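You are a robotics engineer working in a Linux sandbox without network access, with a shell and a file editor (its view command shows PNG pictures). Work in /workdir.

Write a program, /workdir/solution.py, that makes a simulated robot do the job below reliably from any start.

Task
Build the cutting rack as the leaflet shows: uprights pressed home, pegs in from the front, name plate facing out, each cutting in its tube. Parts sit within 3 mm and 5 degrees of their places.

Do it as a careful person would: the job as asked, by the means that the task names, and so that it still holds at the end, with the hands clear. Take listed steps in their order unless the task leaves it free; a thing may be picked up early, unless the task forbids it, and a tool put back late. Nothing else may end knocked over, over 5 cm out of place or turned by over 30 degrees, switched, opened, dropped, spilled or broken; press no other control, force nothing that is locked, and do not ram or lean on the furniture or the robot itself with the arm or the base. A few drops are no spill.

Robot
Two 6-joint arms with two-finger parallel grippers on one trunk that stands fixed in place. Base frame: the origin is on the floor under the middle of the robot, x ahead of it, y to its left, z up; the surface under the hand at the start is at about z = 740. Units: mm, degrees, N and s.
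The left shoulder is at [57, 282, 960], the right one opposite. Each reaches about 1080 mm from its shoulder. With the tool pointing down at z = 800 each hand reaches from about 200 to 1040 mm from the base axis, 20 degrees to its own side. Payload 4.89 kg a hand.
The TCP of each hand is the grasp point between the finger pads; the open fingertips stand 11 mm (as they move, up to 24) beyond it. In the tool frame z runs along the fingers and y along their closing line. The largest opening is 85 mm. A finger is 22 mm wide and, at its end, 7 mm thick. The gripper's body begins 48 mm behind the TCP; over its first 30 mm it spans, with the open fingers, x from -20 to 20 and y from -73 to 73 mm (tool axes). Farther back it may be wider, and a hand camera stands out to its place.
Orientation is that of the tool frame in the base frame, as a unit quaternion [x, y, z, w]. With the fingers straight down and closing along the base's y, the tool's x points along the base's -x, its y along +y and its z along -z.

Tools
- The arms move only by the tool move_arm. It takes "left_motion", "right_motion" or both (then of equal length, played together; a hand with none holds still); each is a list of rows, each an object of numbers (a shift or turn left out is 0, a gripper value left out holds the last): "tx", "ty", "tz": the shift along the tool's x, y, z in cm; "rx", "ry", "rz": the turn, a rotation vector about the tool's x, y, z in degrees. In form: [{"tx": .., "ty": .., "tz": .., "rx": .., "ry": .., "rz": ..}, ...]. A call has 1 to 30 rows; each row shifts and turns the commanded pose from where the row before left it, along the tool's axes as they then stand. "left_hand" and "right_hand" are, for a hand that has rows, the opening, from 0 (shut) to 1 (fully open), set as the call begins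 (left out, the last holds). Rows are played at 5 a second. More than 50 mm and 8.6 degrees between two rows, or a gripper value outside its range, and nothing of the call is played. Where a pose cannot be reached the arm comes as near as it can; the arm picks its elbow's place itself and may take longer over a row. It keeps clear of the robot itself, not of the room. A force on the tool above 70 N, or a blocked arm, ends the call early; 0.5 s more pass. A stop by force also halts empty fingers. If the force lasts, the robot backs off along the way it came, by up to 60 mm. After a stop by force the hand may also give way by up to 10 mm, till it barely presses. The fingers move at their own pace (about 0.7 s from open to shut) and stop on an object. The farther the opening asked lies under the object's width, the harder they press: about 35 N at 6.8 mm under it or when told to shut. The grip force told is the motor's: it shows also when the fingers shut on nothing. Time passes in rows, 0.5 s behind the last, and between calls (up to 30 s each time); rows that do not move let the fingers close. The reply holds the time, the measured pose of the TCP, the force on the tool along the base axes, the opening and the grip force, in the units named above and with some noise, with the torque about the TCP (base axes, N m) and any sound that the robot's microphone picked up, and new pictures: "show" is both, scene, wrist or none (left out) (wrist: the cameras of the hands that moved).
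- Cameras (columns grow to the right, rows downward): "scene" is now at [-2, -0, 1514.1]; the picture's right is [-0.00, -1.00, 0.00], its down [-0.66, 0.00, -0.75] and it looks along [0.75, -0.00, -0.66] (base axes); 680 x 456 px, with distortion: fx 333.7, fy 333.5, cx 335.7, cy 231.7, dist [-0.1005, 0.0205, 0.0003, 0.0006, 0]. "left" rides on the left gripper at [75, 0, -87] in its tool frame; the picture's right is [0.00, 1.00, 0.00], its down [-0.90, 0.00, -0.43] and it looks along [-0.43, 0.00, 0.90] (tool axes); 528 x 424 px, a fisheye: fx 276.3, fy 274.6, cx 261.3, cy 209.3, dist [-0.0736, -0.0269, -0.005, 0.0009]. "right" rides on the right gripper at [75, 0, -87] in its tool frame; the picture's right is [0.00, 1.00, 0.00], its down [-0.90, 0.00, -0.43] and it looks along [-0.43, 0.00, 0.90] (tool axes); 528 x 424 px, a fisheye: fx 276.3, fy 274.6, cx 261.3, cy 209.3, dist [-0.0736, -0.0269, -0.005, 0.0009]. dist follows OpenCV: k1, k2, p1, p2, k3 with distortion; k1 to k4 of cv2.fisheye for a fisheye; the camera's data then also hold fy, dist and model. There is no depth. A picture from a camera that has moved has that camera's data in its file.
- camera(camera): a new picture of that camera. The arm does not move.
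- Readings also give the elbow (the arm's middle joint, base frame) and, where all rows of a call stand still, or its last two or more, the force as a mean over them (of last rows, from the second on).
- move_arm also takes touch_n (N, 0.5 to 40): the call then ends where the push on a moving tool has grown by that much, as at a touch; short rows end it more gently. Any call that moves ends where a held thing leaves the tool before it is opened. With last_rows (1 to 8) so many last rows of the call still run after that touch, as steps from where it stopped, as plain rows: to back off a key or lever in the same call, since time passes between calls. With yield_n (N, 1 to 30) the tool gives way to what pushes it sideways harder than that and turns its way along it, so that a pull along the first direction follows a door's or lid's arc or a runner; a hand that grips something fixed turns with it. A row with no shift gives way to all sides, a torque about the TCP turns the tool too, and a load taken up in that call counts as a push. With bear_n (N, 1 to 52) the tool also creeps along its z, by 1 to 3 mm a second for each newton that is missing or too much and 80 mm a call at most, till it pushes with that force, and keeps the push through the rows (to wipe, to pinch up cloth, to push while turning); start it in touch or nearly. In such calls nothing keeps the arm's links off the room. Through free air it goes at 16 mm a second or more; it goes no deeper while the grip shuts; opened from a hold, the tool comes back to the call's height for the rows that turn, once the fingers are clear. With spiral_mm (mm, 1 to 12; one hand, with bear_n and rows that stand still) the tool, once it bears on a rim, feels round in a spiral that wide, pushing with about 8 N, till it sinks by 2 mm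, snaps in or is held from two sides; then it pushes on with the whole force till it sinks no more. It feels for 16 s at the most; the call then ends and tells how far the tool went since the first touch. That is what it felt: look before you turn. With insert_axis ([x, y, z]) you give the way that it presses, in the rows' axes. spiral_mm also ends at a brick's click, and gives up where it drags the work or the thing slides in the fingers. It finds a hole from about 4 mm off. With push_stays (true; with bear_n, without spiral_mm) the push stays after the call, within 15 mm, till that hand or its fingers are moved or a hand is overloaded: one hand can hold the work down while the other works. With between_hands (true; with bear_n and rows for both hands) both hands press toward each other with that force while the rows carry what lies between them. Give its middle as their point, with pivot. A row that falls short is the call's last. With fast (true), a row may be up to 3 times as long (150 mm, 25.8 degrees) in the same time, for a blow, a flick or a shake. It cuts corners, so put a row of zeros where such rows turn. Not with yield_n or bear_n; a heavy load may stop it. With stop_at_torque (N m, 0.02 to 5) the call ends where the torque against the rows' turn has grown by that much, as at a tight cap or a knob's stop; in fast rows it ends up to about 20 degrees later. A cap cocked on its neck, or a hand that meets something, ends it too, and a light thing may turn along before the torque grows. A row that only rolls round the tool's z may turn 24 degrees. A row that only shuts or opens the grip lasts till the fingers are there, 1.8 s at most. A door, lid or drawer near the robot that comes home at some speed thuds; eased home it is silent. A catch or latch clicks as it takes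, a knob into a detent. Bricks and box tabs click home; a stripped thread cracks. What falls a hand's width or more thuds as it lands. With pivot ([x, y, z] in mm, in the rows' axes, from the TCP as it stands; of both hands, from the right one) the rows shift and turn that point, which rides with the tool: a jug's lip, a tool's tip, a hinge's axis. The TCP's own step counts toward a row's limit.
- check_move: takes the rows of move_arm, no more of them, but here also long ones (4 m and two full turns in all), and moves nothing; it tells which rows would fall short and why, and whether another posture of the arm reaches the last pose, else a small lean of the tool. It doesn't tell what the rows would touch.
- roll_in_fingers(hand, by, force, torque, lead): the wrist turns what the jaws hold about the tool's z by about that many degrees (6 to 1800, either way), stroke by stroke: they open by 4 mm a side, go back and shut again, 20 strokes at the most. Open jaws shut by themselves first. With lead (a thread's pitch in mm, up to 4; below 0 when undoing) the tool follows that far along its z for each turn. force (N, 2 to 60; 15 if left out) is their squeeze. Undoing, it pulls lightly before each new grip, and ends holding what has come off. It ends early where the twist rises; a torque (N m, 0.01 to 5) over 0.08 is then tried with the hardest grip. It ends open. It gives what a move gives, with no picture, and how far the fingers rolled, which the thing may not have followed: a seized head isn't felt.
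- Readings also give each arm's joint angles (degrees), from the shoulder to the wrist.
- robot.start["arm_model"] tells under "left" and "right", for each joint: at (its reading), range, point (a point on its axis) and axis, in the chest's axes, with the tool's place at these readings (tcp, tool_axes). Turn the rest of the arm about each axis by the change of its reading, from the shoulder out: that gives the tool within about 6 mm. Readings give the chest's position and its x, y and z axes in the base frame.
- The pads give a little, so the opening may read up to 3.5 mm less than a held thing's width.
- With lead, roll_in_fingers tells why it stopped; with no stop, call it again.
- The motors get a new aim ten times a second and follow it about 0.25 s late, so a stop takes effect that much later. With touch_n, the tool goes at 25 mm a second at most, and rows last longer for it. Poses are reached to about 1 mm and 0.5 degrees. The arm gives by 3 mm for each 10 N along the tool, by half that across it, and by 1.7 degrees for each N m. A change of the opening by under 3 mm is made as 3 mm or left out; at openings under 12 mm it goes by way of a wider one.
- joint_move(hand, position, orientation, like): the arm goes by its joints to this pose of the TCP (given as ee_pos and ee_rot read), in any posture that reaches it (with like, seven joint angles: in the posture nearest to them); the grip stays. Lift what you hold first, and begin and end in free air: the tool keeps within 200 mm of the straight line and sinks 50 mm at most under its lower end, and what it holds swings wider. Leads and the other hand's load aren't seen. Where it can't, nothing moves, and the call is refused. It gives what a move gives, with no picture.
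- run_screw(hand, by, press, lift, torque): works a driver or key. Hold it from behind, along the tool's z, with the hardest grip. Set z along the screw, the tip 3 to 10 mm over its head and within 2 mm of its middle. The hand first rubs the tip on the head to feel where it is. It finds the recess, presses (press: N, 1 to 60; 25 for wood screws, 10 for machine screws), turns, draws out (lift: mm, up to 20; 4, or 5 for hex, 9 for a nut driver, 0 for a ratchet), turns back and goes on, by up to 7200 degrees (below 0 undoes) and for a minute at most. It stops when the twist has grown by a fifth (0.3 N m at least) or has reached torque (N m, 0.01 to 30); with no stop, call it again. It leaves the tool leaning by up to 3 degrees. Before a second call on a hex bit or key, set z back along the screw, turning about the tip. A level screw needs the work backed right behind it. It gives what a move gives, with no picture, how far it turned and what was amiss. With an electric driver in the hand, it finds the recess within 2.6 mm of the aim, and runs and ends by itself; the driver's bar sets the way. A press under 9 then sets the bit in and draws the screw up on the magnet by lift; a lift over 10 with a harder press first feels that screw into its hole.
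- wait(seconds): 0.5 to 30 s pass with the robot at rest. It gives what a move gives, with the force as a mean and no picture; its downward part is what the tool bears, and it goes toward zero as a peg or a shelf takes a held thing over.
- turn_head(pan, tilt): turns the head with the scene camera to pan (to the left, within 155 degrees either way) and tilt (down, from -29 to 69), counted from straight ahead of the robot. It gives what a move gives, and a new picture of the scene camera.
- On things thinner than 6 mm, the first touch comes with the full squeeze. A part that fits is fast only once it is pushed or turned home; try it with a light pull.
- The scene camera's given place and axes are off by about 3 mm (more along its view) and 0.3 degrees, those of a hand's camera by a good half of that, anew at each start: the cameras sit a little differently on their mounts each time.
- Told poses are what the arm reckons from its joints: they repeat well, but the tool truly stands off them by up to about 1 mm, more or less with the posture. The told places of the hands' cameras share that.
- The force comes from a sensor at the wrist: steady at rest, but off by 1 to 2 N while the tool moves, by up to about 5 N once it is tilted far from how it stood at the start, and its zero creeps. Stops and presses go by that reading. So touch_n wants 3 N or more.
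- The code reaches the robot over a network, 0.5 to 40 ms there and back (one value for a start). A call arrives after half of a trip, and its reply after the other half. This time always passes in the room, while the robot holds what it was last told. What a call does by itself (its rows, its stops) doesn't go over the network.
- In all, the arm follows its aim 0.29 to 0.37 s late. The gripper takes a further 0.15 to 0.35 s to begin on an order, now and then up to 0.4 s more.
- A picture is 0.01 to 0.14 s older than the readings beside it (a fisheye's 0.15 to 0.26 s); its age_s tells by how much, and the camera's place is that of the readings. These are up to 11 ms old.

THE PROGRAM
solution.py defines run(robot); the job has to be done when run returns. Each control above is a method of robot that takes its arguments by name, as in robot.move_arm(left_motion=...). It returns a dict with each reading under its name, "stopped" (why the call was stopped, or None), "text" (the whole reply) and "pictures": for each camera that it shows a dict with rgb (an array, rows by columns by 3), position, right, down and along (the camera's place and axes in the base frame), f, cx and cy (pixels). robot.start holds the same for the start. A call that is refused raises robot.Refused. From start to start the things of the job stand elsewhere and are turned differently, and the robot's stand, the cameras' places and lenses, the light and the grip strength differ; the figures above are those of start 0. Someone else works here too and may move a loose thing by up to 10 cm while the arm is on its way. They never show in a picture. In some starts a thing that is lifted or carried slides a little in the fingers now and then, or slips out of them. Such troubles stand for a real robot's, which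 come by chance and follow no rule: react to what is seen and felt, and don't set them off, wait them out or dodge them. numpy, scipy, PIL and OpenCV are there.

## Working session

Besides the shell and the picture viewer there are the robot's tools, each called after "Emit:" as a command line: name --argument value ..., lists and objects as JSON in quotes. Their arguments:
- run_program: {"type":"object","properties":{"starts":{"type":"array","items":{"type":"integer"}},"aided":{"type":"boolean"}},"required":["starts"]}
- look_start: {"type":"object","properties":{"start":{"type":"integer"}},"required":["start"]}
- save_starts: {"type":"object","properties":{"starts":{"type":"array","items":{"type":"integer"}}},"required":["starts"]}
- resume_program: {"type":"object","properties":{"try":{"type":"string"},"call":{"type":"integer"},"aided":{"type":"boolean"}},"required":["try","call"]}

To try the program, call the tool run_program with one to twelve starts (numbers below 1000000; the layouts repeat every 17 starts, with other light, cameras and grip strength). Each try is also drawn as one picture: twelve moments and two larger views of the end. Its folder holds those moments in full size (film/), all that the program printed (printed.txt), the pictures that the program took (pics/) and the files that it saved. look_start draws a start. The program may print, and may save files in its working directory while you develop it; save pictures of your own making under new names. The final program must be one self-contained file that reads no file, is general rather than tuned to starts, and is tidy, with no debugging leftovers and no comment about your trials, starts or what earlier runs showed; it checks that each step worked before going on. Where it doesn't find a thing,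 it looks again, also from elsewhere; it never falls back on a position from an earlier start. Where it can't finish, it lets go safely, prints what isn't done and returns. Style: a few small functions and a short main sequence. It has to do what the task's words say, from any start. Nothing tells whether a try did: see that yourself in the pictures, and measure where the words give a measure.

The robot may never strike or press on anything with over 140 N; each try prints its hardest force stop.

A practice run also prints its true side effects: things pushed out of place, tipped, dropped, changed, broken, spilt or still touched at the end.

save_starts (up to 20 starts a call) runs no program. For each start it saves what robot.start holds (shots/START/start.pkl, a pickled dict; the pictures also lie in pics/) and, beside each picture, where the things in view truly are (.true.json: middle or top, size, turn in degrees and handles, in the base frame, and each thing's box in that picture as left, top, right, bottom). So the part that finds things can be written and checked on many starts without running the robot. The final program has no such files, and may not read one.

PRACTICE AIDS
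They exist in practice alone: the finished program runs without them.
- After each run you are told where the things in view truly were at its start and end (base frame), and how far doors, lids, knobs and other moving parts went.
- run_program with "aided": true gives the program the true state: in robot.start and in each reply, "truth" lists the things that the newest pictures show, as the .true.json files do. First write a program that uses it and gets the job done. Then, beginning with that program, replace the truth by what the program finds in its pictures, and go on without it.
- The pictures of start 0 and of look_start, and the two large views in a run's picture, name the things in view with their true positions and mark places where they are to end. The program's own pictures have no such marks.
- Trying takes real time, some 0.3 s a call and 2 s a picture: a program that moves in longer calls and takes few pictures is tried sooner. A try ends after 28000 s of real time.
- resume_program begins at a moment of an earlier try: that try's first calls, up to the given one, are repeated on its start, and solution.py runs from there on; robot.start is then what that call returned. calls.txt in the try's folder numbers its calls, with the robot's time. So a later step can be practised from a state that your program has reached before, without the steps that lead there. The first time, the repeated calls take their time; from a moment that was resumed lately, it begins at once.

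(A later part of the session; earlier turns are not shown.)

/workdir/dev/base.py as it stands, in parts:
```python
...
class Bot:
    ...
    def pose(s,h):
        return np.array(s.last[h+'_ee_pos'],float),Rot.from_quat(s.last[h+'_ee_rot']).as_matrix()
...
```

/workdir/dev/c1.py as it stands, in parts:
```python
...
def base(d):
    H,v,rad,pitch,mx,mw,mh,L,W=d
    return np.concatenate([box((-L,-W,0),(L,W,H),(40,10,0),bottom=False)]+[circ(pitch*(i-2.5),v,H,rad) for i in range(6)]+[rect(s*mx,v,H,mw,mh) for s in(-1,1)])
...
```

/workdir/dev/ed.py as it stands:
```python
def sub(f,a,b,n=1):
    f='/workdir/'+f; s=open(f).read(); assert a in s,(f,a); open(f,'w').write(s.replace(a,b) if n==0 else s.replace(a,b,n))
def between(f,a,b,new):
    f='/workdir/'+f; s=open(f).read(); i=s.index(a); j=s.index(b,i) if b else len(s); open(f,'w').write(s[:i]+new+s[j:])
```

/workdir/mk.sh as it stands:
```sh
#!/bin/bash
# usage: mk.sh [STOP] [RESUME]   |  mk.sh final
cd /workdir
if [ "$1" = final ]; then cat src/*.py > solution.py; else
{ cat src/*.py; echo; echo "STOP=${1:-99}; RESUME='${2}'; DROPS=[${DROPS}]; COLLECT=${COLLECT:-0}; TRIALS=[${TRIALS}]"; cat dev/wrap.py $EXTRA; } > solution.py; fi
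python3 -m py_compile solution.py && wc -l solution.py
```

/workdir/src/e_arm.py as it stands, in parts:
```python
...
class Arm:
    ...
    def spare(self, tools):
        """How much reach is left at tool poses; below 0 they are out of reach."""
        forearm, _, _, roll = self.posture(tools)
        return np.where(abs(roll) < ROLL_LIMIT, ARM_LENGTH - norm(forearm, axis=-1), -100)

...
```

Emit:
resume_program --try "037_start113" --call 274

```text
start 113: the program ran to its end; ended at 387 s after 14 calls; force stops 0; side effects: rack key is still touched; picture: runs/038_start113/film.png
truly, at the start (base frame, mm): rack base middle [845.0, -63.0, 756.0], turned -90.0 degrees; locking peg middle [709.0, 277.0, 749.0], turned -89.0 degrees; locking peg middle [738.0, 367.0, 749.0], turned 2.0 degrees; dark rail middle [741.0, -50.0, 756.0], turned -90.0 degrees; green rail middle [1012.0, -62.0, 756.0], turned -92.0 degrees; rooting tube middle [737.0, 206.0, 808.0], turned -88.0 degrees; pothos cutting middle [832.0, -463.0, 812.0], turned -81.0 degrees; rooting tube middle [792.0, 208.0, 808.0], turned -88.0 degrees; inch plant cutting middle [936.0, 336.0, 812.0], turned -98.0 degrees; rooting tube middle [847.0, 209.0, 808.0], turned -88.0 degrees; coleus cutting middle [817.0, 353.0, 812.0], turned -98.0 degrees; rooting tube middle [731.0, -316.0, 808.0], turned -90.0 degrees; pothos cutting middle [951.0, -445.0, 812.0], turned -81.0 degrees; rooting tube middle [786.0, -316.0, 808.0], turned -90.0 degrees; inch plant cutting middle [877.0, 344.0, 812.0], turned -98.0 degrees; rooting tube middle [841.0, -316.0, 808.0], turned -90.0 degrees
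truly, at the end (base frame, mm): rack base middle [845.0, -64.0, 756.0], turned -90.0 degrees; locking peg middle [709.0, 277.0, 778.0], turned -89.0 degrees; locking peg middle [738.0, 367.0, 749.0], turned 2.0 degrees; dark rail middle [851.0, -63.0, 793.0], turned -90.0 degrees; green rail middle [851.0, -64.0, 838.0], turned -90.0 degrees; rooting tube middle [737.0, 206.0, 808.0], turned -88.0 degrees; pothos cutting middle [832.0, -463.0, 812.0], turned -81.0 degrees; rooting tube middle [792.0, 208.0, 808.0], turned -88.0 degrees; inch plant cutting middle [936.0, 336.0, 812.0], turned -98.0 degrees; rooting tube middle [847.0, 209.0, 808.0], turned -88.0 degrees; coleus cutting middle [817.0, 353.0, 812.0], turned -98.0 degrees; rooting tube middle [731.0, -316.0, 808.0], turned -90.0 degrees; pothos cutting middle [951.0, -445.0, 812.0], turned -81.0 degrees; rooting tube middle [786.0, -316.0, 808.0], turned -90.0 degrees; inch plant cutting middle [877.0, 344.0, 812.0], turned -98.0 degrees; rooting tube middle [841.0, -316.0, 808.0], turned -90.0 degrees
KeyError: 'scene'
```

```bash
cd /workdir/dev; cat > e_.py <<'E'
from ed import *
between('dev/wrap.py','    rng=np.random.default_rng(int(abs(arm.robot','    k=int(rng','    rng=np.random.default_rng(int(abs(j.base.pose[:2,3]).sum()*1000)+step)\n')
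E
python3 e_.py; cd ..; DROPS=4,5,6 ./mk.sh 7
```

```text
1480 solution.py
```

Emit:
run_program --starts '[113,114,116]'

```text
start 113: the program ran to its end; ended at 1588 s after 845 calls; force stops 0; side effects: none; picture: runs/039_start113/film.png
truly, at the start (base frame, mm): rack base middle [845.0, -63.0, 756.0], turned -90.0 degrees; locking peg middle [709.0, 277.0, 749.0], turned -89.0 degrees; locking peg middle [738.0, 367.0, 749.0], turned 2.0 degrees; dark rail middle [741.0, -50.0, 756.0], turned -90.0 degrees; green rail middle [1012.0, -62.0, 756.0], turned -92.0 degrees; rooting tube middle [737.0, 206.0, 808.0], turned -88.0 degrees; pothos cutting middle [832.0, -463.0, 812.0], turned -81.0 degrees; rooting tube middle [792.0, 208.0, 808.0], turned -88.0 degrees; inch plant cutting middle [936.0, 336.0, 812.0], turned -98.0 degrees; rooting tube middle [847.0, 209.0, 808.0], turned -88.0 degrees; coleus cutting middle [817.0, 353.0, 812.0], turned -98.0 degrees; rooting tube middle [731.0, -316.0, 808.0], turned -90.0 degrees; pothos cutting middle [951.0, -445.0, 812.0], turned -81.0 degrees; rooting tube middle [786.0, -316.0, 808.0], turned -90.0 degrees; inch plant cutting middle [877.0, 344.0, 812.0], turned -98.0 degrees; rooting tube middle [841.0, -316.0, 808.0], turned -90.0 degrees
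truly, at the end (base frame, mm): rack base middle [845.0, -64.0, 756.0], turned -90.0 degrees; locking peg middle [847.0, 111.0, 851.0], turned -90.0 degrees; locking peg middle [849.0, -238.0, 851.0], turned -90.0 degrees; dark rail middle [850.0, -64.0, 793.0], turned -90.0 degrees; green rail middle [851.0, -63.0, 838.0], turned -90.0 degrees; rooting tube middle [737.0, 206.0, 808.0], turned -89.0 degrees; pothos cutting middle [832.0, -463.0, 812.0], turned -81.0 degrees; rooting tube middle [792.0, 207.0, 808.0], turned -89.0 degrees; inch plant cutting middle [936.0, 336.0, 812.0], turned -98.0 degrees; rooting tube middle [847.0, 209.0, 808.0], turned -89.0 degrees; coleus cutting middle [817.0, 353.0, 812.0], turned -98.0 degrees; rooting tube middle [731.0, -316.0, 808.0], turned -92.0 degrees; pothos cutting middle [951.0, -445.0, 812.0], turned -81.0 degrees; rooting tube middle [786.0, -316.0, 808.0], turned -90.0 degrees; inch plant cutting middle [877.0, 344.0, 812.0], turned -98.0 degrees; rooting tube middle [841.0, -316.0, 808.0], turned -90.0 degrees
A move ended early: stopped in row 5 (right hand): the held thing left the tool; the commanded pose is now the measured one; trying again
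A move ended early: injected drop; trying again
The peg does not go in; trying again
A move ended early: injected drop; trying again
A move ended early: injected drop; trying again

start 114: the program ran to its end; ended at 1118 s after 712 calls; force stops 0; side effects: none; picture: runs/039_start114/film.png
truly, at the start (base frame, mm): rack base middle [817.0, 38.0, 756.0], turned -90.0 degrees; locking peg middle [649.0, 336.0, 749.0], turned -82.0 degrees; locking peg middle [661.0, 475.0, 749.0], turned -73.0 degrees; dark rail middle [682.0, 37.0, 756.0], turned -94.0 degrees; green rail middle [958.0, 38.0, 756.0], turned -92.0 degrees; rooting tube middle [728.0, 331.0, 808.0], turned -98.0 degrees; pothos cutting middle [835.0, -336.0, 812.0], turned -108.0 degrees; rooting tube middle [782.0, 323.0, 808.0], turned -98.0 degrees; inch plant cutting middle [886.0, 448.0, 812.0], turned -99.0 degrees; rooting tube middle [837.0, 316.0, 808.0], turned -98.0 degrees; coleus cutting middle [768.0, 467.0, 812.0], turned -99.0 degrees; rooting tube middle [684.0, -216.0, 808.0], turned -91.0 degrees; pothos cutting middle [949.0, -373.0, 812.0], turned -108.0 degrees; rooting tube middle [739.0, -217.0, 808.0], turned -91.0 degrees; inch plant cutting middle [827.0, 457.0, 812.0], turned -99.0 degrees; rooting tube middle [794.0, -218.0, 808.0], turned -91.0 degrees
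truly, at the end (base frame, mm): rack base middle [817.0, 38.0, 756.0], turned -90.0 degrees; locking peg middle [821.0, 214.0, 851.0], turned -91.0 degrees; locking peg middle [819.0, -136.0, 851.0], turned -91.0 degrees; dark rail middle [822.0, 38.0, 793.0], turned -90.0 degrees; green rail middle [822.0, 38.0, 838.0], turned -90.0 degrees; rooting tube middle [728.0, 331.0, 808.0], turned -98.0 degrees; pothos cutting middle [835.0, -336.0, 812.0], turned -108.0 degrees; rooting tube middle [782.0, 323.0, 808.0], turned -98.0 degrees; inch plant cutting middle [886.0, 448.0, 812.0], turned -99.0 degrees; rooting tube middle [837.0, 316.0, 808.0], turned -98.0 degrees; coleus cutting middle [768.0, 467.0, 812.0], turned -99.0 degrees; rooting tube middle [684.0, -216.0, 808.0], turned -91.0 degrees; pothos cutting middle [949.0, -373.0, 812.0], turned -108.0 degrees; rooting tube middle [739.0, -217.0, 808.0], turned -91.0 degrees; inch plant cutting middle [827.0, 457.0, 812.0], turned -99.0 degrees; rooting tube middle [794.0, -218.0, 808.0], turned -91.0 degrees
A move ended early: injected drop; trying again
The peg is not where it was; trying again
A move ended early: injected drop; trying again
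The peg does not go in; trying again
The peg does not go in; trying again
A move ended early: injected drop; trying again

start 116: the program ran to its end; ended at 846 s after 534 calls; force stops 0; side effects: none; picture: runs/039_start116/film.png
truly, at the start (base frame, mm): rack base middle [731.0, 107.0, 756.0], turned -92.0 degrees; locking peg middle [617.0, 412.0, 749.0], turned -124.0 degrees; locking peg middle [608.0, 475.0, 749.0], turned -104.0 degrees; dark rail middle [630.0, 105.0, 756.0], turned -89.0 degrees; green rail middle [860.0, 99.0, 756.0], turned -81.0 degrees; rooting tube middle [693.0, 368.0, 808.0], turned -88.0 degrees; pothos cutting middle [762.0, -307.0, 812.0], turned -92.0 degrees; rooting tube middle [748.0, 369.0, 808.0], turned -88.0 degrees; inch plant cutting middle [822.0, 504.0, 812.0], turned -87.0 degrees; rooting tube middle [803.0, 371.0, 808.0], turned -88.0 degrees; coleus cutting middle [702.0, 497.0, 812.0], turned -87.0 degrees; rooting tube middle [754.0, -166.0, 808.0], turned -98.0 degrees; pothos cutting middle [882.0, -312.0, 812.0], turned -92.0 degrees; rooting tube middle [808.0, -173.0, 808.0], turned -98.0 degrees; inch plant cutting middle [762.0, 501.0, 812.0], turned -87.0 degrees; rooting tube middle [863.0, -181.0, 808.0], turned -98.0 degrees
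truly, at the end (base frame, mm): rack base middle [731.0, 107.0, 756.0], turned -92.0 degrees; locking peg middle [125.0, 165.0, 50.0], turned 17.0 degrees; locking peg middle [727.0, -67.0, 851.0], turned -93.0 degrees; dark rail middle [737.0, 107.0, 793.0], turned -92.0 degrees; green rail middle [736.0, 107.0, 838.0], turned -92.0 degrees; rooting tube middle [693.0, 368.0, 808.0], turned -88.0 degrees; pothos cutting middle [762.0, -307.0, 812.0], turned -92.0 degrees; rooting tube middle [748.0, 369.0, 808.0], turned -88.0 degrees; inch plant cutting middle [822.0, 504.0, 812.0], turned -87.0 degrees; rooting tube middle [803.0, 371.0, 808.0], turned -88.0 degrees; rooting tube middle [754.0, -166.0, 808.0], turned -98.0 degrees; pothos cutting middle [882.0, -312.0, 812.0], turned -92.0 degrees; rooting tube middle [808.0, -173.0, 808.0], turned -98.0 degrees; inch plant cutting middle [762.0, 501.0, 812.0], turned -87.0 degrees; rooting tube middle [863.0, -181.0, 808.0], turned -98.0 degrees; coleus cutting middle [822.0, -310.0, 812.0], turned -92.0 degrees
A move ended early: injected drop; trying again
step failed: there is no way to grip the peg
A move ended early: injected drop; trying again
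A move ended early: injected drop; trying again
```

```bash
cd /workdir; cat > ev2.sh <<'E'
#!/bin/bash
# condensed story from step $2 on
for f in /workdir/runs/$1*/log.txt; do echo "## $(basename $(dirname $f)) $(tail -1 $f)"; sed -n "/=== STEP ${2:-0} /,\$p" $f | grep 'TROUBLE\|RECOVERED\|TRACE\|PICK\|PLACE\|INJECTED\|Error\|search' | sed -e 's/|[0-9]*\]//' -e 's/ o [0-9]* at \[[^]]*\]//' -e 's/ yaw -*[0-9]* spare.*//' -e 's/  */ /g' | grep -v 'RECOVERED None' | cut -c1-${3:-110}; done
E
chmod +x ev2.sh; ./ev2.sh 039 3
```

```text
## 039_start113 [845|1588] END real 1352
[225 PICK green rail [1011.9 -63.2 752. ] right cost 23.5 w 52 z [0.21, 0.17, -0.96]
[238 PLACE green rail [850.2 -62.6 834. ]
[239 TROUBLE in travel : a move ended early: stopped in row 5 (right hand): the held thing left the tool; the 
[261 TRACE green rail True [1011.2 -75.9 756. ] up [-0.0, 0.0, 1.0]
[264 PICK green rail [1011.2 -75.9 752. ] right cost 21.9 w 52 z [0.17, 0.33, -0.93]
[277 PLACE green rail [850.5 -62.8 834. ]
[326 PICK peg [703.9 276.5 740. ] left cost 2.6 w 20 z [0.0, 0.0, -1.0]
[340 PLACE peg [842.6 112.5 842.3]
[343 INJECTED DROP peg 16 20 804.7 112.6 860.6 / 0.00 -0.03 -0.14
[343 TROUBLE in place : a move ended early: injected drop
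[365 TRACE peg True [663.9 97.5 750.7] up [-0.18, 0.98, 0.05]
[365 PICK peg [667. 87.1 751.4] right cost 27.2 w 18 z [0.75, -0.19, -0.63]
[379 PLACE peg [ 706. -234.8 758. ]
[463 TROUBLE in place : the peg does not go in
[463 PLACE peg [667. 87.1 751.4]
[497 TRACE peg True [666.7 96.2 749.7] up [-0.15, 0.99, 0.03]
[497 PICK peg [669.8 85.9 750.3] right cost 26.6 w 18 z [0.72, -0.2, -0.66]
[511 PLACE peg [ 706. -234.8 758. ]
[525 PICK peg [ 706.5 -235.1 758. ] left cost 23.7 w 20 z [0.71, 0.0, -0.71]
[540 PLACE peg [694.6 111.2 740. ]
[552 PICK peg [694.9 111. 740. ] left cost 2.9 w 20 z [0.0, -0.0, -1.0]
[565 PLACE peg [841.6 111.3 842.3]
[580 PICK peg [737.8 361. 740. ] left cost 3.3 w 48 z [0.0, 0.0, -1.0]
[593 PLACE peg [690.4 100.5 740. ]
[596 INJECTED DROP peg 5 19 722.2 274.8 906.0 / 0.37 0.01 76.51
[596 TROUBLE in place : a move ended early: injected drop
[613 TRACE peg True [757.1 343.5 749.4] up [-0.12, -0.99, -0.02]
[613 PICK peg [755.7 332.8 750.3] left cost 8.5 w 18 z [0.06, 0.0, -1.0]
[626 PLACE peg [685.5 110.7 750.1]
[640 PICK peg [685.9 110. 750.1] left cost 27.0 w 18 z [-0.0, 0.74, -0.67]
[653 PLACE peg [ 696.9 -244.2 758. ]
[665 PICK peg [ 698.3 -244.8 758. ] right cost 23.7 w 20 z [-0.03, -0.71, -0.71]
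[680 PLACE peg [694.5 110.8 740. ]
[691 PICK peg [694.9 109.9 740. ] right cost 3.3 w 20 z [0.0, -0.0, -1.0]
[704 PLACE peg [ 844. -239.2 842.3]
[719 PICK name plate [ 701.3 -467.6 752. ] right cost 3.3 w 80 z [0.17, 0.01, -0.98]
[732 PLACE name plate [813.5 -62.8 764. ]
[735 INJECTED DROP name plate 12 27 745.7 -265.6 905.0 / -0.06 0.22 1.75
[735 TROUBLE in place : a move ended early: injected drop
[758 TRACE name plate False [ 0. 0. 15.] up [0.0, 0.0, 1.0]
[773 TRACE name plate False [ 0. 0. 15.] up [0.0, 0.0, 1.0]
[790 TRACE name plate False [ 0. 0. 15.] up [0.0, 0.0, 1.0]
[805 TRACE name plate False [ 0. 0. 15.] up [0.0, 0.0, 1.0]
[820 TRACE name plate True [ 800.9 -612.3 755. ] up [-0.0, 0.0, 1.0]
[820 PICK name plate [ 800.9 -612.3 740. ] right cost 3.4 w 80 z [0.16, 0.07, -0.98]
[833 PLACE name plate [812.9 -63.4 764. ]
## 039_start114 [712|1118] END real 899
[224 PICK green rail [959. 38. 752.] left cost 9.5 w 52 z [0.15, -0.18, -0.97]
[237 PLACE green rail [821.9 36.9 834. ]
[290 PICK peg [643.7 334.6 740. ] left cost 2.2 w 20 z [0.0, 0.0, -1.0]
[303 PLACE peg [814.5 212.4 842.3]
[306 INJECTED DROP peg 2 20 643.1 335.9 904.5 / -0.00 0.00 8.17
[306 TROUBLE in place : a move ended early: injected drop
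[326 TRACE peg True [638.8 321.3 750.2] up [-0.17, -0.98, -0.05]
[326 PICK peg [649.4 320.5 751.7] left cost 26.9 w 18 z [0.4, -0.65, -0.64]
[339 PLACE peg [674.7 202.2 758. ]
[353 PICK peg [675.3 202.2 758. ] left cost 23.6 w 20 z [0.5, -0.5, -0.71]
[366 PLACE peg [668.4 214.6 740. ]
[380 PICK peg [668.7 214.5 740. ] left cost 2.6 w 20 z [0.0, -0.0, -1.0]
[393 PLACE peg [815.4 212.5 842.3]
[408 PICK peg [656. 472.9 740. ] left cost 4.5 w 20 z [0.17, 0.05, -0.98]
[416 search peg False 655.8 473.0 740.0 / 0.00 0.00 16.72
[416 TROUBLE in pick : the peg is not where it was
[438 TRACE peg True [639.2 401.7 749. ] up [0.0, -0.0, 1.0]
[438 PICK peg [633.3 400.4 740. ] left cost 4.5 w 20 z [0.17, 0.04, -0.98]
[451 PLACE peg [ 811.7 -137.1 842.2]
[454 INJECTED DROP peg 13 32 714.6 90.1 905.2 / -0.21 0.77 4.86
[454 TROUBLE in place : a move ended early: injected drop
[478 TRACE peg True [698.6 -5.5 754. ] up [0.0, 0.0, 1.0]
[478 PICK peg [701.6 -0.3 745. ] right cost 3.6 w 20 z [-0.0, -0.0, -1.0]
[492 PLACE peg [ 811.7 -137.2 842.2]
[520 TROUBLE in place : the peg does not go in
[520 PLACE peg [701.6 -0.3 745. ]
[554 TRACE peg True [697.6 -6.2 753.4] up [0.12, 0.05, 0.99]
[554 PICK peg [700.3 -2.1 743.8] right cost 4.5 w 20 z [-0.02, -0.12, -0.99]
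[568 PLACE peg [ 813. -137.5 842.4]
[595 TROUBLE in place : the peg does not go in
[595 PLACE peg [700.3 -2.1 743.8]
[630 TRACE peg True [698.2 -6.8 753.5] up [0.09, 0.05, 0.99]
[630 PICK peg [701.1 -2.4 744. ] right cost 4.2 w 20 z [0.01, -0.1, -0.99]
[643 PLACE peg [ 813.7 -137.2 842.6]
[658 PICK name plate [ 692.7 -362.7 752. ] right cost 3.5 w 80 z [0.17, 0.03, -0.98]
[671 PLACE name plate [785.5 38.4 764. ]
[674 INJECTED DROP name plate 1 27 692.9 -362.9 798.3 / 0.06 0.05 11.64
[674 TROUBLE in place : a move ended early: injected drop
[679 RECOVERED plate stand 692.5 -363.4 752.0 / 0.16 0.06 11.14
[679 PICK name plate [ 692.5 -363.4 752. ] right cost 3.5 w 80 z [0.17, 0.04, -0.98]
[692 PLACE name plate [785.5 38.4 764. ]
## 039_start116 [534|846] END real 752
[221 PICK green rail [860.8 98.3 752. ] left cost 1.0 w 52 z [0.0, -0.0, -1.0]
[234 PLACE green rail [736.8 106.5 834. ]
[277 PICK peg [612.5 415.2 740. ] left cost 2.2 w 20 z [0.0, -0.0, -1.0]
[290 PLACE peg [735.7 281.5 842.3]
[293 INJECTED DROP peg 7 19 684.0 304.8 905.1 / -0.43 0.21 -7.49
[293 TROUBLE in place : a move ended early: injected drop
[313 TRACE peg False [6. 0. 9.] up [0.0, 0.0, 1.0]
[328 TRACE peg False [6. 0. 9.] up [0.0, 0.0, 1.0]
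[343 TRACE peg True [1027.8 174.3 762.5] up [-0.57, -0.36, 0.74]
[343 PICK peg [603. 475.4 740. ] left cost 2.5 w 20 z [0.0, -0.0, -1.0]
[356 PLACE peg [722.2 -68.2 842.3]
[359 INJECTED DROP peg 26 32 684.3 -66.0 873.6 / 0.11 0.22 -2.45
[359 TROUBLE in place : a move ended early: injected drop
[382 TRACE peg True [601.1 -47.5 748.4] up [-0.18, 0.07, -0.98]
[382 PICK peg [600.7 -51.8 758.4] right cost 27.6 w 20 z [0.11, -0.77, -0.63]
[395 PLACE peg [590.1 274.3 758. ]
[408 PICK peg [589.4 274.6 758. ] left cost 23.5 w 20 z [-0.03, -0.71, -0.71]
[423 PLACE peg [579.1 -60.8 740. ]
[435 PICK peg [578.8 -61.1 740. ] right cost 3.0 w 20 z [-0.0, 0.0, -1.0]
[449 PLACE peg [721.7 -68.1 842.3]
[465 PICK name plate [ 644.1 -235.9 752. ] right cost 3.4 w 80 z [0.16, 0.06, -0.98]
[478 PLACE name plate [699.9 108.4 764. ]
[481 INJECTED DROP name plate 17 25 674.6 107.7 905.5 / 0.20 0.40 -2.53
[481 TROUBLE in place : a move ended early: injected drop
[509 TRACE name plate True [670. 71.1 755. ] up [-0.0, 0.0, 1.0]
[509 PICK name plate [670. 71.1 740. ] left cost 3.1 w 80 z [0.17, 0.01, -0.98]
[522 PLACE name plate [699.3 108.3 764. ]
```

```bash
cd /workdir; cat dev/t16.py; cat dev/sf.py; sed -n '/^\[478|/,/^\[520|/p' runs/039_start114/log.txt | cut -c1-130
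```

```text
from lib import *
# raw views side by side: t16.py run k ids...
run=glob.glob(f'/workdir/runs/{sys.argv[1]}*')[0]; k=float(sys.argv[2])
ims=[cv2.resize(lv(f'{run}/v{n}.pkl').lens['rgb'],None,fx=k,fy=k,interpolation=cv2.INTER_CUBIC)[::-1,::-1] for n in sys.argv[3:]]
rows=[stack(ims[i:i+2],1) for i in range(0,len(ims),2)]
save('/workdir/tmp/a.png',stack(rows,0))
# show fits: sf.py run idx... ; crop around thing, raw | overlay
from lib import *
run=glob.glob(f'/workdir/runs/{sys.argv[1]}*')[0]; rows=[]; k=float(os.environ.get('K',3)); w=int(os.environ.get('W',260))
for i in sys.argv[2:]:
    b,t,ids,spread,frame=ul(f'{run}/f{i}.pkl'); v=lv(f'{run}/v{ids[0]}.pkl')
    t2=KINDS[t.kind.name]; sup=b.fit(t,[v],spread,frame)
    E=np.concatenate([x.edges for x in b.family(t)]); E=visible_edges(v,E,grown(b.boxes(),-1.5)); print(i,t.kind.name,len(E),round(float(sup),2))
    raw=cv2.resize(v.lens['rgb'],None,fx=k,fy=k,interpolation=cv2.INTER_CUBIC); P=E[:,0].mean(0) if len(E) else t.pose[:3,3]
    rows.append(stack([crop(raw,v,P,k,w),crop(overlay(v,E,k,raw.copy()),v,P,k,w)],int(os.environ.get('AX',0))))
save('/workdir/tmp/a.png',stack(rows,1-int(os.environ.get('AX',0))))
[478|726]   TRACE peg True [698.6  -5.5 754. ] up [0.0, 0.0, 1.0]
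[478|726] RECOVERED None 701.6 -0.3 745.0 / -0.00 -0.01 -119.41
[478|726] PICK peg  [701.6  -0.3 745. ] right cost 3.6 w 20 o 34 at [-13.5   0.   28.3] z [-0.0, -0.0, -1.0] yaw -119 spare 139
[481|743]   r grip 34.0 -> 34.0 0.1 F [0.4, -0.3, -0.1] 
[483|744]   fit253 v483 peg sup 0.68 d 1.3 2.4 0.0 / -0.00 0.00 -0.95  at 702.9 2.1 -120.35
[485|749]   r move touch_n=6 err [ 0.   0.1 -0.7] -0.06yaw F [0.2, -0.4, -0.1] T0.02 34.0 
[487|750]   fit254 v487 peg sup 0.62 d -0.3 0.6 0.0 / -0.00 0.00 0.65  at 702.6 2.7 -119.71
[489|753]   r grip 12.0 -> 20.0 30.8 F [0.6, -0.2, 0.0] 
[490|755]   r move touch_n=25 err [-0.3 -0.6  1.1] -0.00yaw F [0.2, -0.3, -1.1] T0.00 20.0 
[492|756]   fit255 v492 peg HELD sup 0.49 d 0.0 0.0 0.0 / 0.00 -0.00 0.00
[492|756]   fit256 v492 peg HELD sup 0.67 d 0.0 -0.2 0.1 / -0.00 -3.78 0.05
[492|756]   fit257 v492 peg HELD sup 0.74 d -0.0 -0.1 0.1 / -0.00 -0.27 0.01
[492|756] PLACE peg [ 811.7 -137.2  842.2]
[496|765]   fit258 v496 peg HELD sup 0.66 d -0.0 0.1 -0.0 / -0.00 0.02 -0.03
[496|765]   fit259 v496 peg HELD sup 0.86 d 0.0 0.1 1.4 / 0.00 -3.30 -0.02
[496|765]   fit260 v496 peg HELD sup 0.82 d -0.0 0.0 0.0 / -0.00 -0.46 -0.01
[496|765]   fit261 v496 base sup 0.74 d 0.7 0.5 0.0 / 0.00 0.00 0.02  at 818.3 38.3 -0.83
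[496|765]   fit262 v496 upright sup 0.93 d 0.1 -0.1 0.0 / 0.05 0.13 0.04
[497|766]   r move touch_n=12 err [-0.6  0.2  0.5] 0.05yaw F [0.8, -0.9, -1.2] T0.00 20.0 
[498|768]   r move touch_n=4 err [ 0.2 -0.2  3.9] -0.03yaw F [0.7, -0.7, 0.2] T0.00 20.0 stopped in row 6 (
[499|769]   r move touch_n=4 err [-9.6  0.5  3.4] -0.01yaw F [1.5, -1.1, 1.8] T0.00 20.0 stopped in row 6 (
[501|770]   fit263 v501 peg HELD sup 0.81 d -0.1 -0.1 -0.0 / -0.01 0.00 0.02
[501|770]   fit264 v501 peg HELD sup 0.74 d -0.0 -0.1 -0.5 / -0.00 -0.60 0.02
[501|770]   fit265 v501 peg HELD sup 0.75 d -0.0 -0.0 0.1 / -0.00 -0.05 0.00
[501|770]   fit266 v501 base sup 0.68 d 0.1 0.1 0.0 / 0.00 0.00 -0.02  at 818.4 38.4 -0.84
[501|770]   fit267 v501 upright sup 0.70 d 0.0 -0.0 0.1 / -0.02 0.58 0.05
[502|773]   r move touch_n=25 err [-0.6 -0.7 -0.9] 0.01yaw F [0.9, -0.6, -0.6] T0.00 20.0 
[505|776]   fit268 v505 peg HELD sup 0.82 d 0.1 -0.2 0.0 / -0.00 -0.01 0.03
[505|776]   fit269 v505 peg HELD sup 0.86 d -0.0 -0.2 0.2 / -0.00 -0.90 0.03
[505|776]   fit270 v505 peg HELD sup 0.94 d -0.0 -0.2 0.1 / -0.00 -0.09 0.02
[505|776]   fit271 v505 base sup 0.66 d 0.0 -0.6 0.0 / 0.00 0.00 0.03  at 818.4 37.8 -0.81
[505|776]   fit272 v505 upright sup 0.56 d -0.0 0.0 -0.0 / 0.09 -0.03 -0.03
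[506|777]   r move touch_n=12 err [ 0.4 -0.7 -0.3] -0.05yaw F [0.9, -1.0, -1.0] T0.00 20.0 
[507|779]   r move touch_n=4 err [0.3 0.5 3.4] -0.05yaw F [0.9, -1.0, -0.1] T0.00 20.0 stopped in row 6 (
[508|781]   r move touch_n=4 err [-8.8  0.5  3.3] -0.00yaw F [0.3, -1.1, 1.8] T-0.01 20.0 stopped in row 7 (
[510|782]   fit273 v510 peg HELD sup 0.87 d 0.0 0.1 0.0 / -0.00 -0.00 -0.02
[510|782]   fit274 v510 peg HELD sup 0.85 d 0.0 0.1 0.4 / -0.00 -0.90 -0.02
[510|782]   fit275 v510 peg HELD sup 0.90 d 0.0 0.0 -0.0 / -0.01 -0.22 -0.00
[510|782]   fit276 v510 base sup 0.70 d -0.1 0.4 0.0 / 0.00 0.00 -0.09  at 818.3 38.2 -0.90
[510|782]   fit277 v510 upright sup 0.73 d -0.0 -0.0 0.0 / -0.13 0.13 0.04
[511|785]   r move touch_n=25 err [-1.1  0.  -1.3] 0.00yaw F [0.9, -0.8, -1.3] T-0.01 20.0 
[514|788]   fit278 v514 peg HELD sup 0.80 d -0.1 0.2 -0.0 / -0.00 -0.00 -0.03
[514|788]   fit279 v514 peg HELD sup 0.86 d -0.0 0.2 -0.3 / -0.00 0.16 -0.02
[514|788]   fit280 v514 peg HELD sup 0.90 d -0.0 0.0 -0.2 / -0.00 -0.78 -0.01
[514|788]   fit281 v514 base sup 0.66 d 0.4 -0.0 0.0 / 0.00 0.00 0.05  at 818.8 38.2 -0.85
[514|788]   fit282 v514 upright sup 0.66 d -0.1 -0.1 -0.0 / 0.20 -0.10 0.04
[515|789]   r move touch_n=12 err [0.1 0.5 0.1] 0.42yaw F [0.9, -1.4, -0.8] T-0.02 20.0 
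[516|790]   r move touch_n=4 err [ 0.2 -0.5  3.8] -0.04yaw F [0.4, -1.3, 0.1] T0.00 20.0 stopped in row 6 (
[517|792]   r move touch_n=4 err [-9.8 -0.3  3.5] -0.00yaw F [1.5, -1.1, 2.1] T-0.01 20.0 stopped in row 6 (
[519|793]   fit283 v519 peg HELD sup 0.76 d 0.1 0.2 0.0 / -0.00 -0.01 -0.04
[519|793]   fit284 v519 peg HELD sup 0.75 d 0.0 0.2 0.0 / -0.00 -1.43 -0.04
[519|793]   fit285 v519 peg HELD sup 0.74 d -0.0 0.1 0.5 / -0.00 1.26 -0.01
[519|793]   fit286 v519 base sup 0.65 d -0.3 0.1 0.0 / 0.00 0.00 -0.01  at 818.5 38.3 -0.86
[519|793]   fit287 v519 upright sup 0.62 d 0.0 -0.1 0.0 / 0.14 0.03 0.01
[520|796]   r move touch_n=25 err [-0.6  0.1 -0.8] 0.00yaw F [0.9, -1.0, -1.0] T-0.01 20.0 
```

```bash
cd /workdir/dev; export OMP_NUM_THREADS=1; W=130 K=2.2 python3 sf.py 039_start114 253 254 257 270 274; cp ../tmp/a.png ../tmp/b.png; grep 'name plate' ../runs/039_start116/log.txt | tail -22 | head -9 | cut -c1-110; n=$(grep -A4 'PICK name plate  \[670' ../runs/039_start116/log.txt | grep -o 'fit[0-9]*' | head -1 | cut -c4-); W=130 K=1 python3 sf.py 039_start116 $n $((n+1)); python3 -c "
import cv2,numpy as np
a,b=cv2.imread('../tmp/a.png'),cv2.imread('../tmp/b.png'); cv2.imwrite('../tmp/a.png',np.hstack([b,a]))"
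```

```text
253 peg 59 0.68
254 peg 55 0.62
257 peg 50 0.74
270 peg 47 0.94
274 peg 50 0.85
[478|742]   fit244 v478 name plate HELD sup 0.90 d -0.0 0.0 -0.3 / -0.03 -0.00 0.01
[478|742]   fit245 v478 name plate HELD sup 0.96 d -0.0 0.0 0.0 / -0.02 0.01 0.01
[478|742] PLACE name plate [699.9 108.4 764. ]
[481|749] INJECTED DROP name plate 17 25 674.6 107.7 905.5 / 0.20 0.40 -2.53
[481|749] RECOVER name plate
[487|764]   fit248 v487 name plate sup 0.38 d 0.0 0.0 0.0 / 0.00 0.00 -0.00
[491|773]   fit251 v491 name plate sup 0.07 d 0.0 -0.0 0.0 / 0.00 0.00 0.00
[509|810]   TRACE name plate True [670.   71.1 755. ] up [-0.0, 0.0, 1.0]
[509|810] PICK name plate  [670.   71.1 740. ] left cost 3.1 w 80 o 85 at [-7.9  0.  26.9] z [0.17, 0.01, -0.9
252 name plate 54 0.96
253 name plate 54 0.91
```

View /workdir/tmp/a.png

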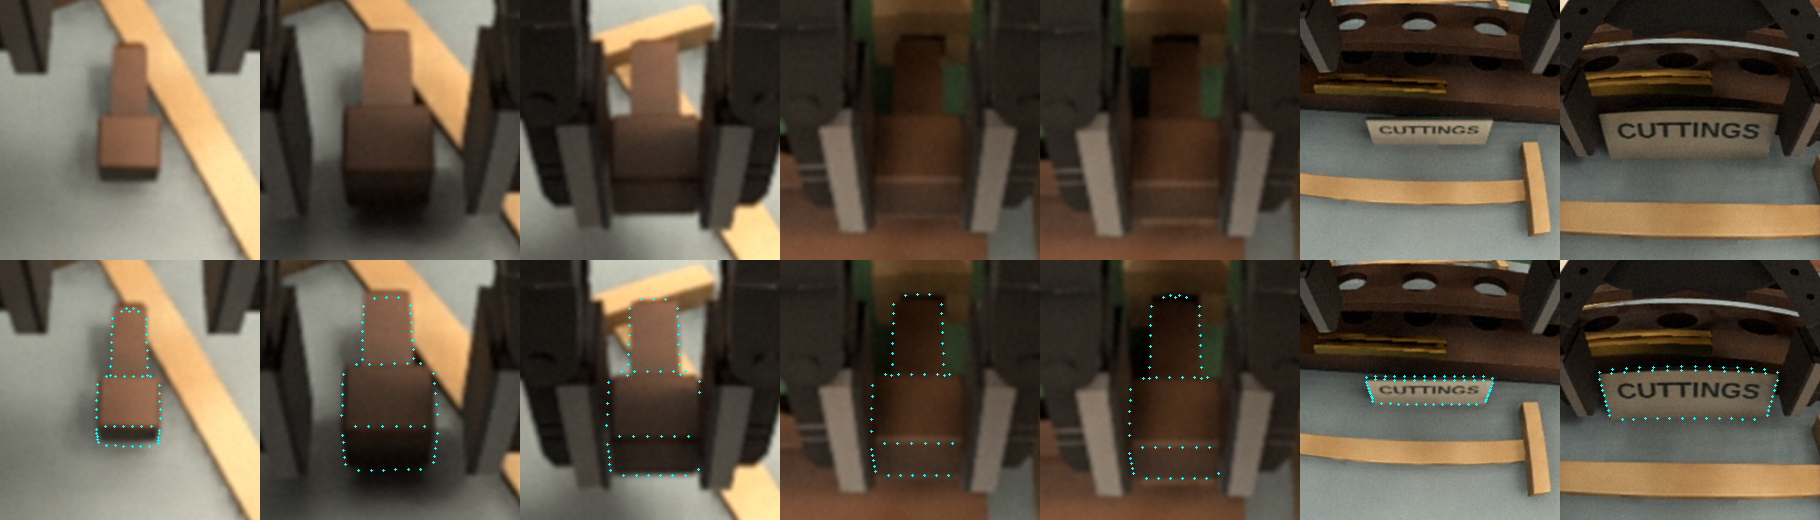

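```bash
cd /workdir; sed -n '/^\[225|.*PICK/,/^\[240|/p' runs/039_start113/log.txt | cut -c1-150; echo; sed -n '/^\[264|.*PICK/,/^\[284|/p' runs/039_start113/log.txt | cut -c1-130 | grep 'PICK\|HELD'; echo; sed -n '/^\[379|/,/^\[392|/p' runs/039_start113/log.txt | cut -c1-130; grep -h 'left the tool' runs/0[12]*/log.txt runs/03*/log.txt | grep -c TROUBLE;  for f in $(grep -l 'TROUBLE.*left the tool\|TROUBLE.*not in the fingers' runs/*/log.txt); do echo $f $(grep -B60 -m1 'TROUBLE.*left the tool\|TROUBLE.*not in the fingers' $f | grep 'PICK\|TROUBLE' | tail -2 | cut -c1-78 | sed 's/TROUBLE in//;s/a move ended early: stopped//'); done | cut -c6-200
```

```text
[225|307] PICK green rail  [1011.9  -63.2  752. ] right cost 23.5 w 52 o 66 at [  -3.1 -131.4   18.4] z [0.21, 0.17, -0.96] yaw 90 spare 3
[227|311]   r grip 66.0 -> 65.9 0.1 F [-0.7, 0.2, -0.1] 
[229|312]   fit133 v229 green rail sup 0.95 d 0.2 1.7 0.0 / 0.00 0.00 -0.08  at 1012.2 -61.5 -2.07
[231|317]   r move touch_n=6 err [-0.5 -0.6  0.8] -0.07yaw F [-0.1, 0.0, 0.4] T0.02 65.9 
[233|318]   fit134 v233 green rail sup 0.94 d -0.3 0.1 0.0 / 0.00 0.00 0.05  at 1011.9 -61.4 -2.02
[235|321]   r grip 44.0 -> 52.4 37.4 F [-0.5, 0.3, 0.3] 
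[236|323]   r move touch_n=25 err [-0.1 -0.3  0. ] 0.02yaw F [0.1, -0.1, -0.6] T-0.01 52.4 
[238|324]   fit135 v238 green rail HELD sup 0.95 d 0.2 0.1 0.1 / 0.01 -0.08 0.16
[238|324]   fit136 v238 green rail HELD sup 0.96 d 0.2 0.1 0.1 / 0.01 -0.14 0.17
[238|324]   fit137 v238 green rail HELD sup 0.96 d 0.0 0.0 -0.0 / 0.00 0.01 0.03
[238|324] PLACE green rail [850.2 -62.6 834. ]
[239|326]   !! stopped in row 5 (right hand): the held thing left the tool; the commanded pose is now the measured one | []
[239|326]   r move err [215.3  -0.3  24.8] -2.38yaw F [-0.3, 0.5, 0.6] T-0.02 43.5 stopped in row 5 (
[239|326] TROUBLE in travel : a move ended early: stopped in row 5 (right hand): the held thing left the tool; the commanded pose is now the measured 
[239|326] RECOVER green rail
[240|327]   r grip 66.0 -> 65.6 0.2 F [0.3, 0.1, -0.4] 

[264|378] PICK green rail  [1011.2  -75.9  752. ] right cost 21.9 w 52 o 66 at [  -2.3 -132.8   18.5] z [0.17, 0.33, -0.93] yaw 90
[277|395]   fit144 v277 green rail HELD sup 0.97 d -0.1 0.3 -0.2 / 0.00 -0.11 0.01
[277|395]   fit145 v277 green rail HELD sup 0.98 d -0.1 0.3 -0.3 / -0.01 -0.10 -0.01
[277|395]   fit146 v277 green rail HELD sup 0.98 d -0.0 0.0 0.0 / 0.00 -0.01 -0.00
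[280|400]   fit147 v280 green rail HELD sup 0.97 d 0.3 0.1 0.4 / -0.01 0.06 0.02
[280|400]   fit148 v280 green rail HELD sup 0.97 d 0.3 0.1 0.5 / 0.02 0.07 0.01
[280|400]   fit149 v280 green rail HELD sup 0.96 d 0.0 0.0 -0.0 / 0.02 0.03 -0.01

[379|563]   fit202 v379 peg HELD sup 0.61 d 0.0 0.2 0.0 / -0.00 -0.00 0.01
[379|563]   fit203 v379 peg HELD sup 0.63 d -0.0 0.1 2.2 / 0.01 3.29 -0.00
[379|563]   fit204 v379 peg HELD sup 0.69 d -0.0 0.1 0.1 / 0.00 0.27 0.01
[379|563] PLACE peg [ 706.  -234.8  758. ]
[382|570]   fit205 v382 peg HELD sup 0.52 d -0.0 0.1 0.0 / -0.00 -0.00 0.00
[382|570]   fit206 v382 peg HELD sup 0.67 d 0.3 0.3 -4.9 / 0.03 2.69 -0.00
[382|570]   fit207 v382 peg HELD sup 0.69 d 0.0 0.2 -0.4 / 0.04 0.25 -0.00
[383|572]   r move touch_n=12 err [0.4 0.7 0.4] -0.08yaw F [-0.3, 0.0, 0.7] T0.03 18.4 
[384|572]   r move touch_n=12 err [ 0.4 -0.3 -0.7] -0.11yaw F [-0.6, 0.3, 0.1] T0.07 18.4 
[385|576]   r move touch_n=12 err [0.7 0.2 8.1] -0.00yaw F [-0.1, -0.3, 2.0] T0.03 18.1 stopped in row 13 
[387|576]   fit208 v387 peg HELD sup 0.69 d -0.0 0.1 0.0 / 0.01 0.02 0.00
[387|576]   fit209 v387 peg HELD sup 0.65 d 0.0 0.1 0.4 / 0.01 0.59 0.00
[387|576]   fit210 v387 peg HELD sup 0.62 d 0.0 0.0 -0.1 / -0.00 0.09 0.00
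[388|578]   r move touch_n=12 err [-0.1 -0.1  8.2] 0.03yaw F [-0.6, -0.3, 0.9] T0.02 18.1 stopped in row 4 (
[390|579]   fit211 v390 peg HELD sup 0.65 d -0.1 -0.0 0.0 / -0.01 0.03 -0.00
[390|579]   fit212 v390 peg HELD sup 0.56 d -0.0 -0.0 0.4 / -0.02 0.74 -0.00
[390|579]   fit213 v390 peg HELD sup 0.58 d -0.0 0.0 -0.0 / -0.01 0.01 -0.00
[391|596]   r move bear_n=8 spiral_mm=3.5 insert_axis=[-0.7317544920490633, -0.005982724582430599, 0.6815420532678733] err [-2.2  
[391|596] SPIRAL ['the right tool went since the first touch: [-2.0, 1.5, -0.1]'] 
[392|598]   r move touch_n=12 err [-1.6  2.3  7.7] -0.17yaw F [-0.6, -1.4, 3.6] T-0.02 18.1 stopped in row 4 (
7
021_start8/log.txt [132|225] PICK green rail [971.5 -9.2 752. ] right cost 16.2 w 52 o 66 at [ [144|243] check_hold : the green rail is not in the fingers
024_start17/log.txt [137|248] PICK green rail [987.3 44.6 752. ] left cost 13.4 w 52 o 66 at [-2 [151|271] travel : in row 19 (left hand
024_start18/log.txt [163|294] PICK peg [747.3 397.8 740. ] left cost 3.8 w 48 o 62 at [ 6. 0. [178|325] travel : in row 26 (left hand
024_start31/log.txt [193|317] PICK peg [603.6 475.9 740. ] left cost 2.5 w 20 o 34 at [-13.5 0. [207|336] travel : in row 6 (left hand)
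028_start112/log.txt [136|243] PICK green rail [978.6 15.5 752. ] right cost 15.7 w 52 o 66 at [ [157|276] check_hold : the green rail is not in the fingers
028_start115/log.txt [170|313] check_hold : the green rail has moved in the fingers [171|316] travel : in row 11 (right han
031_start128/log.txt [152|260] PICK green rail [954.4 10.5 752. ] right cost 8.7 w 52 o 66 at [ - [193|322] check_hold : the green rail is not in the fingers
031_start135/log.txt [117|208] PICK dark rail [615.1 -51.5 752. ] right cost 0.6 w 52 o 66 at [-0. [131|229] travel : in row 7 (right hand
039_start113/log.txt [225|307] PICK green rail [1011.9 -63.2 752. ] right cost 23.5 w 52 o 66 at [239|326] travel : in row 5 (right hand
```

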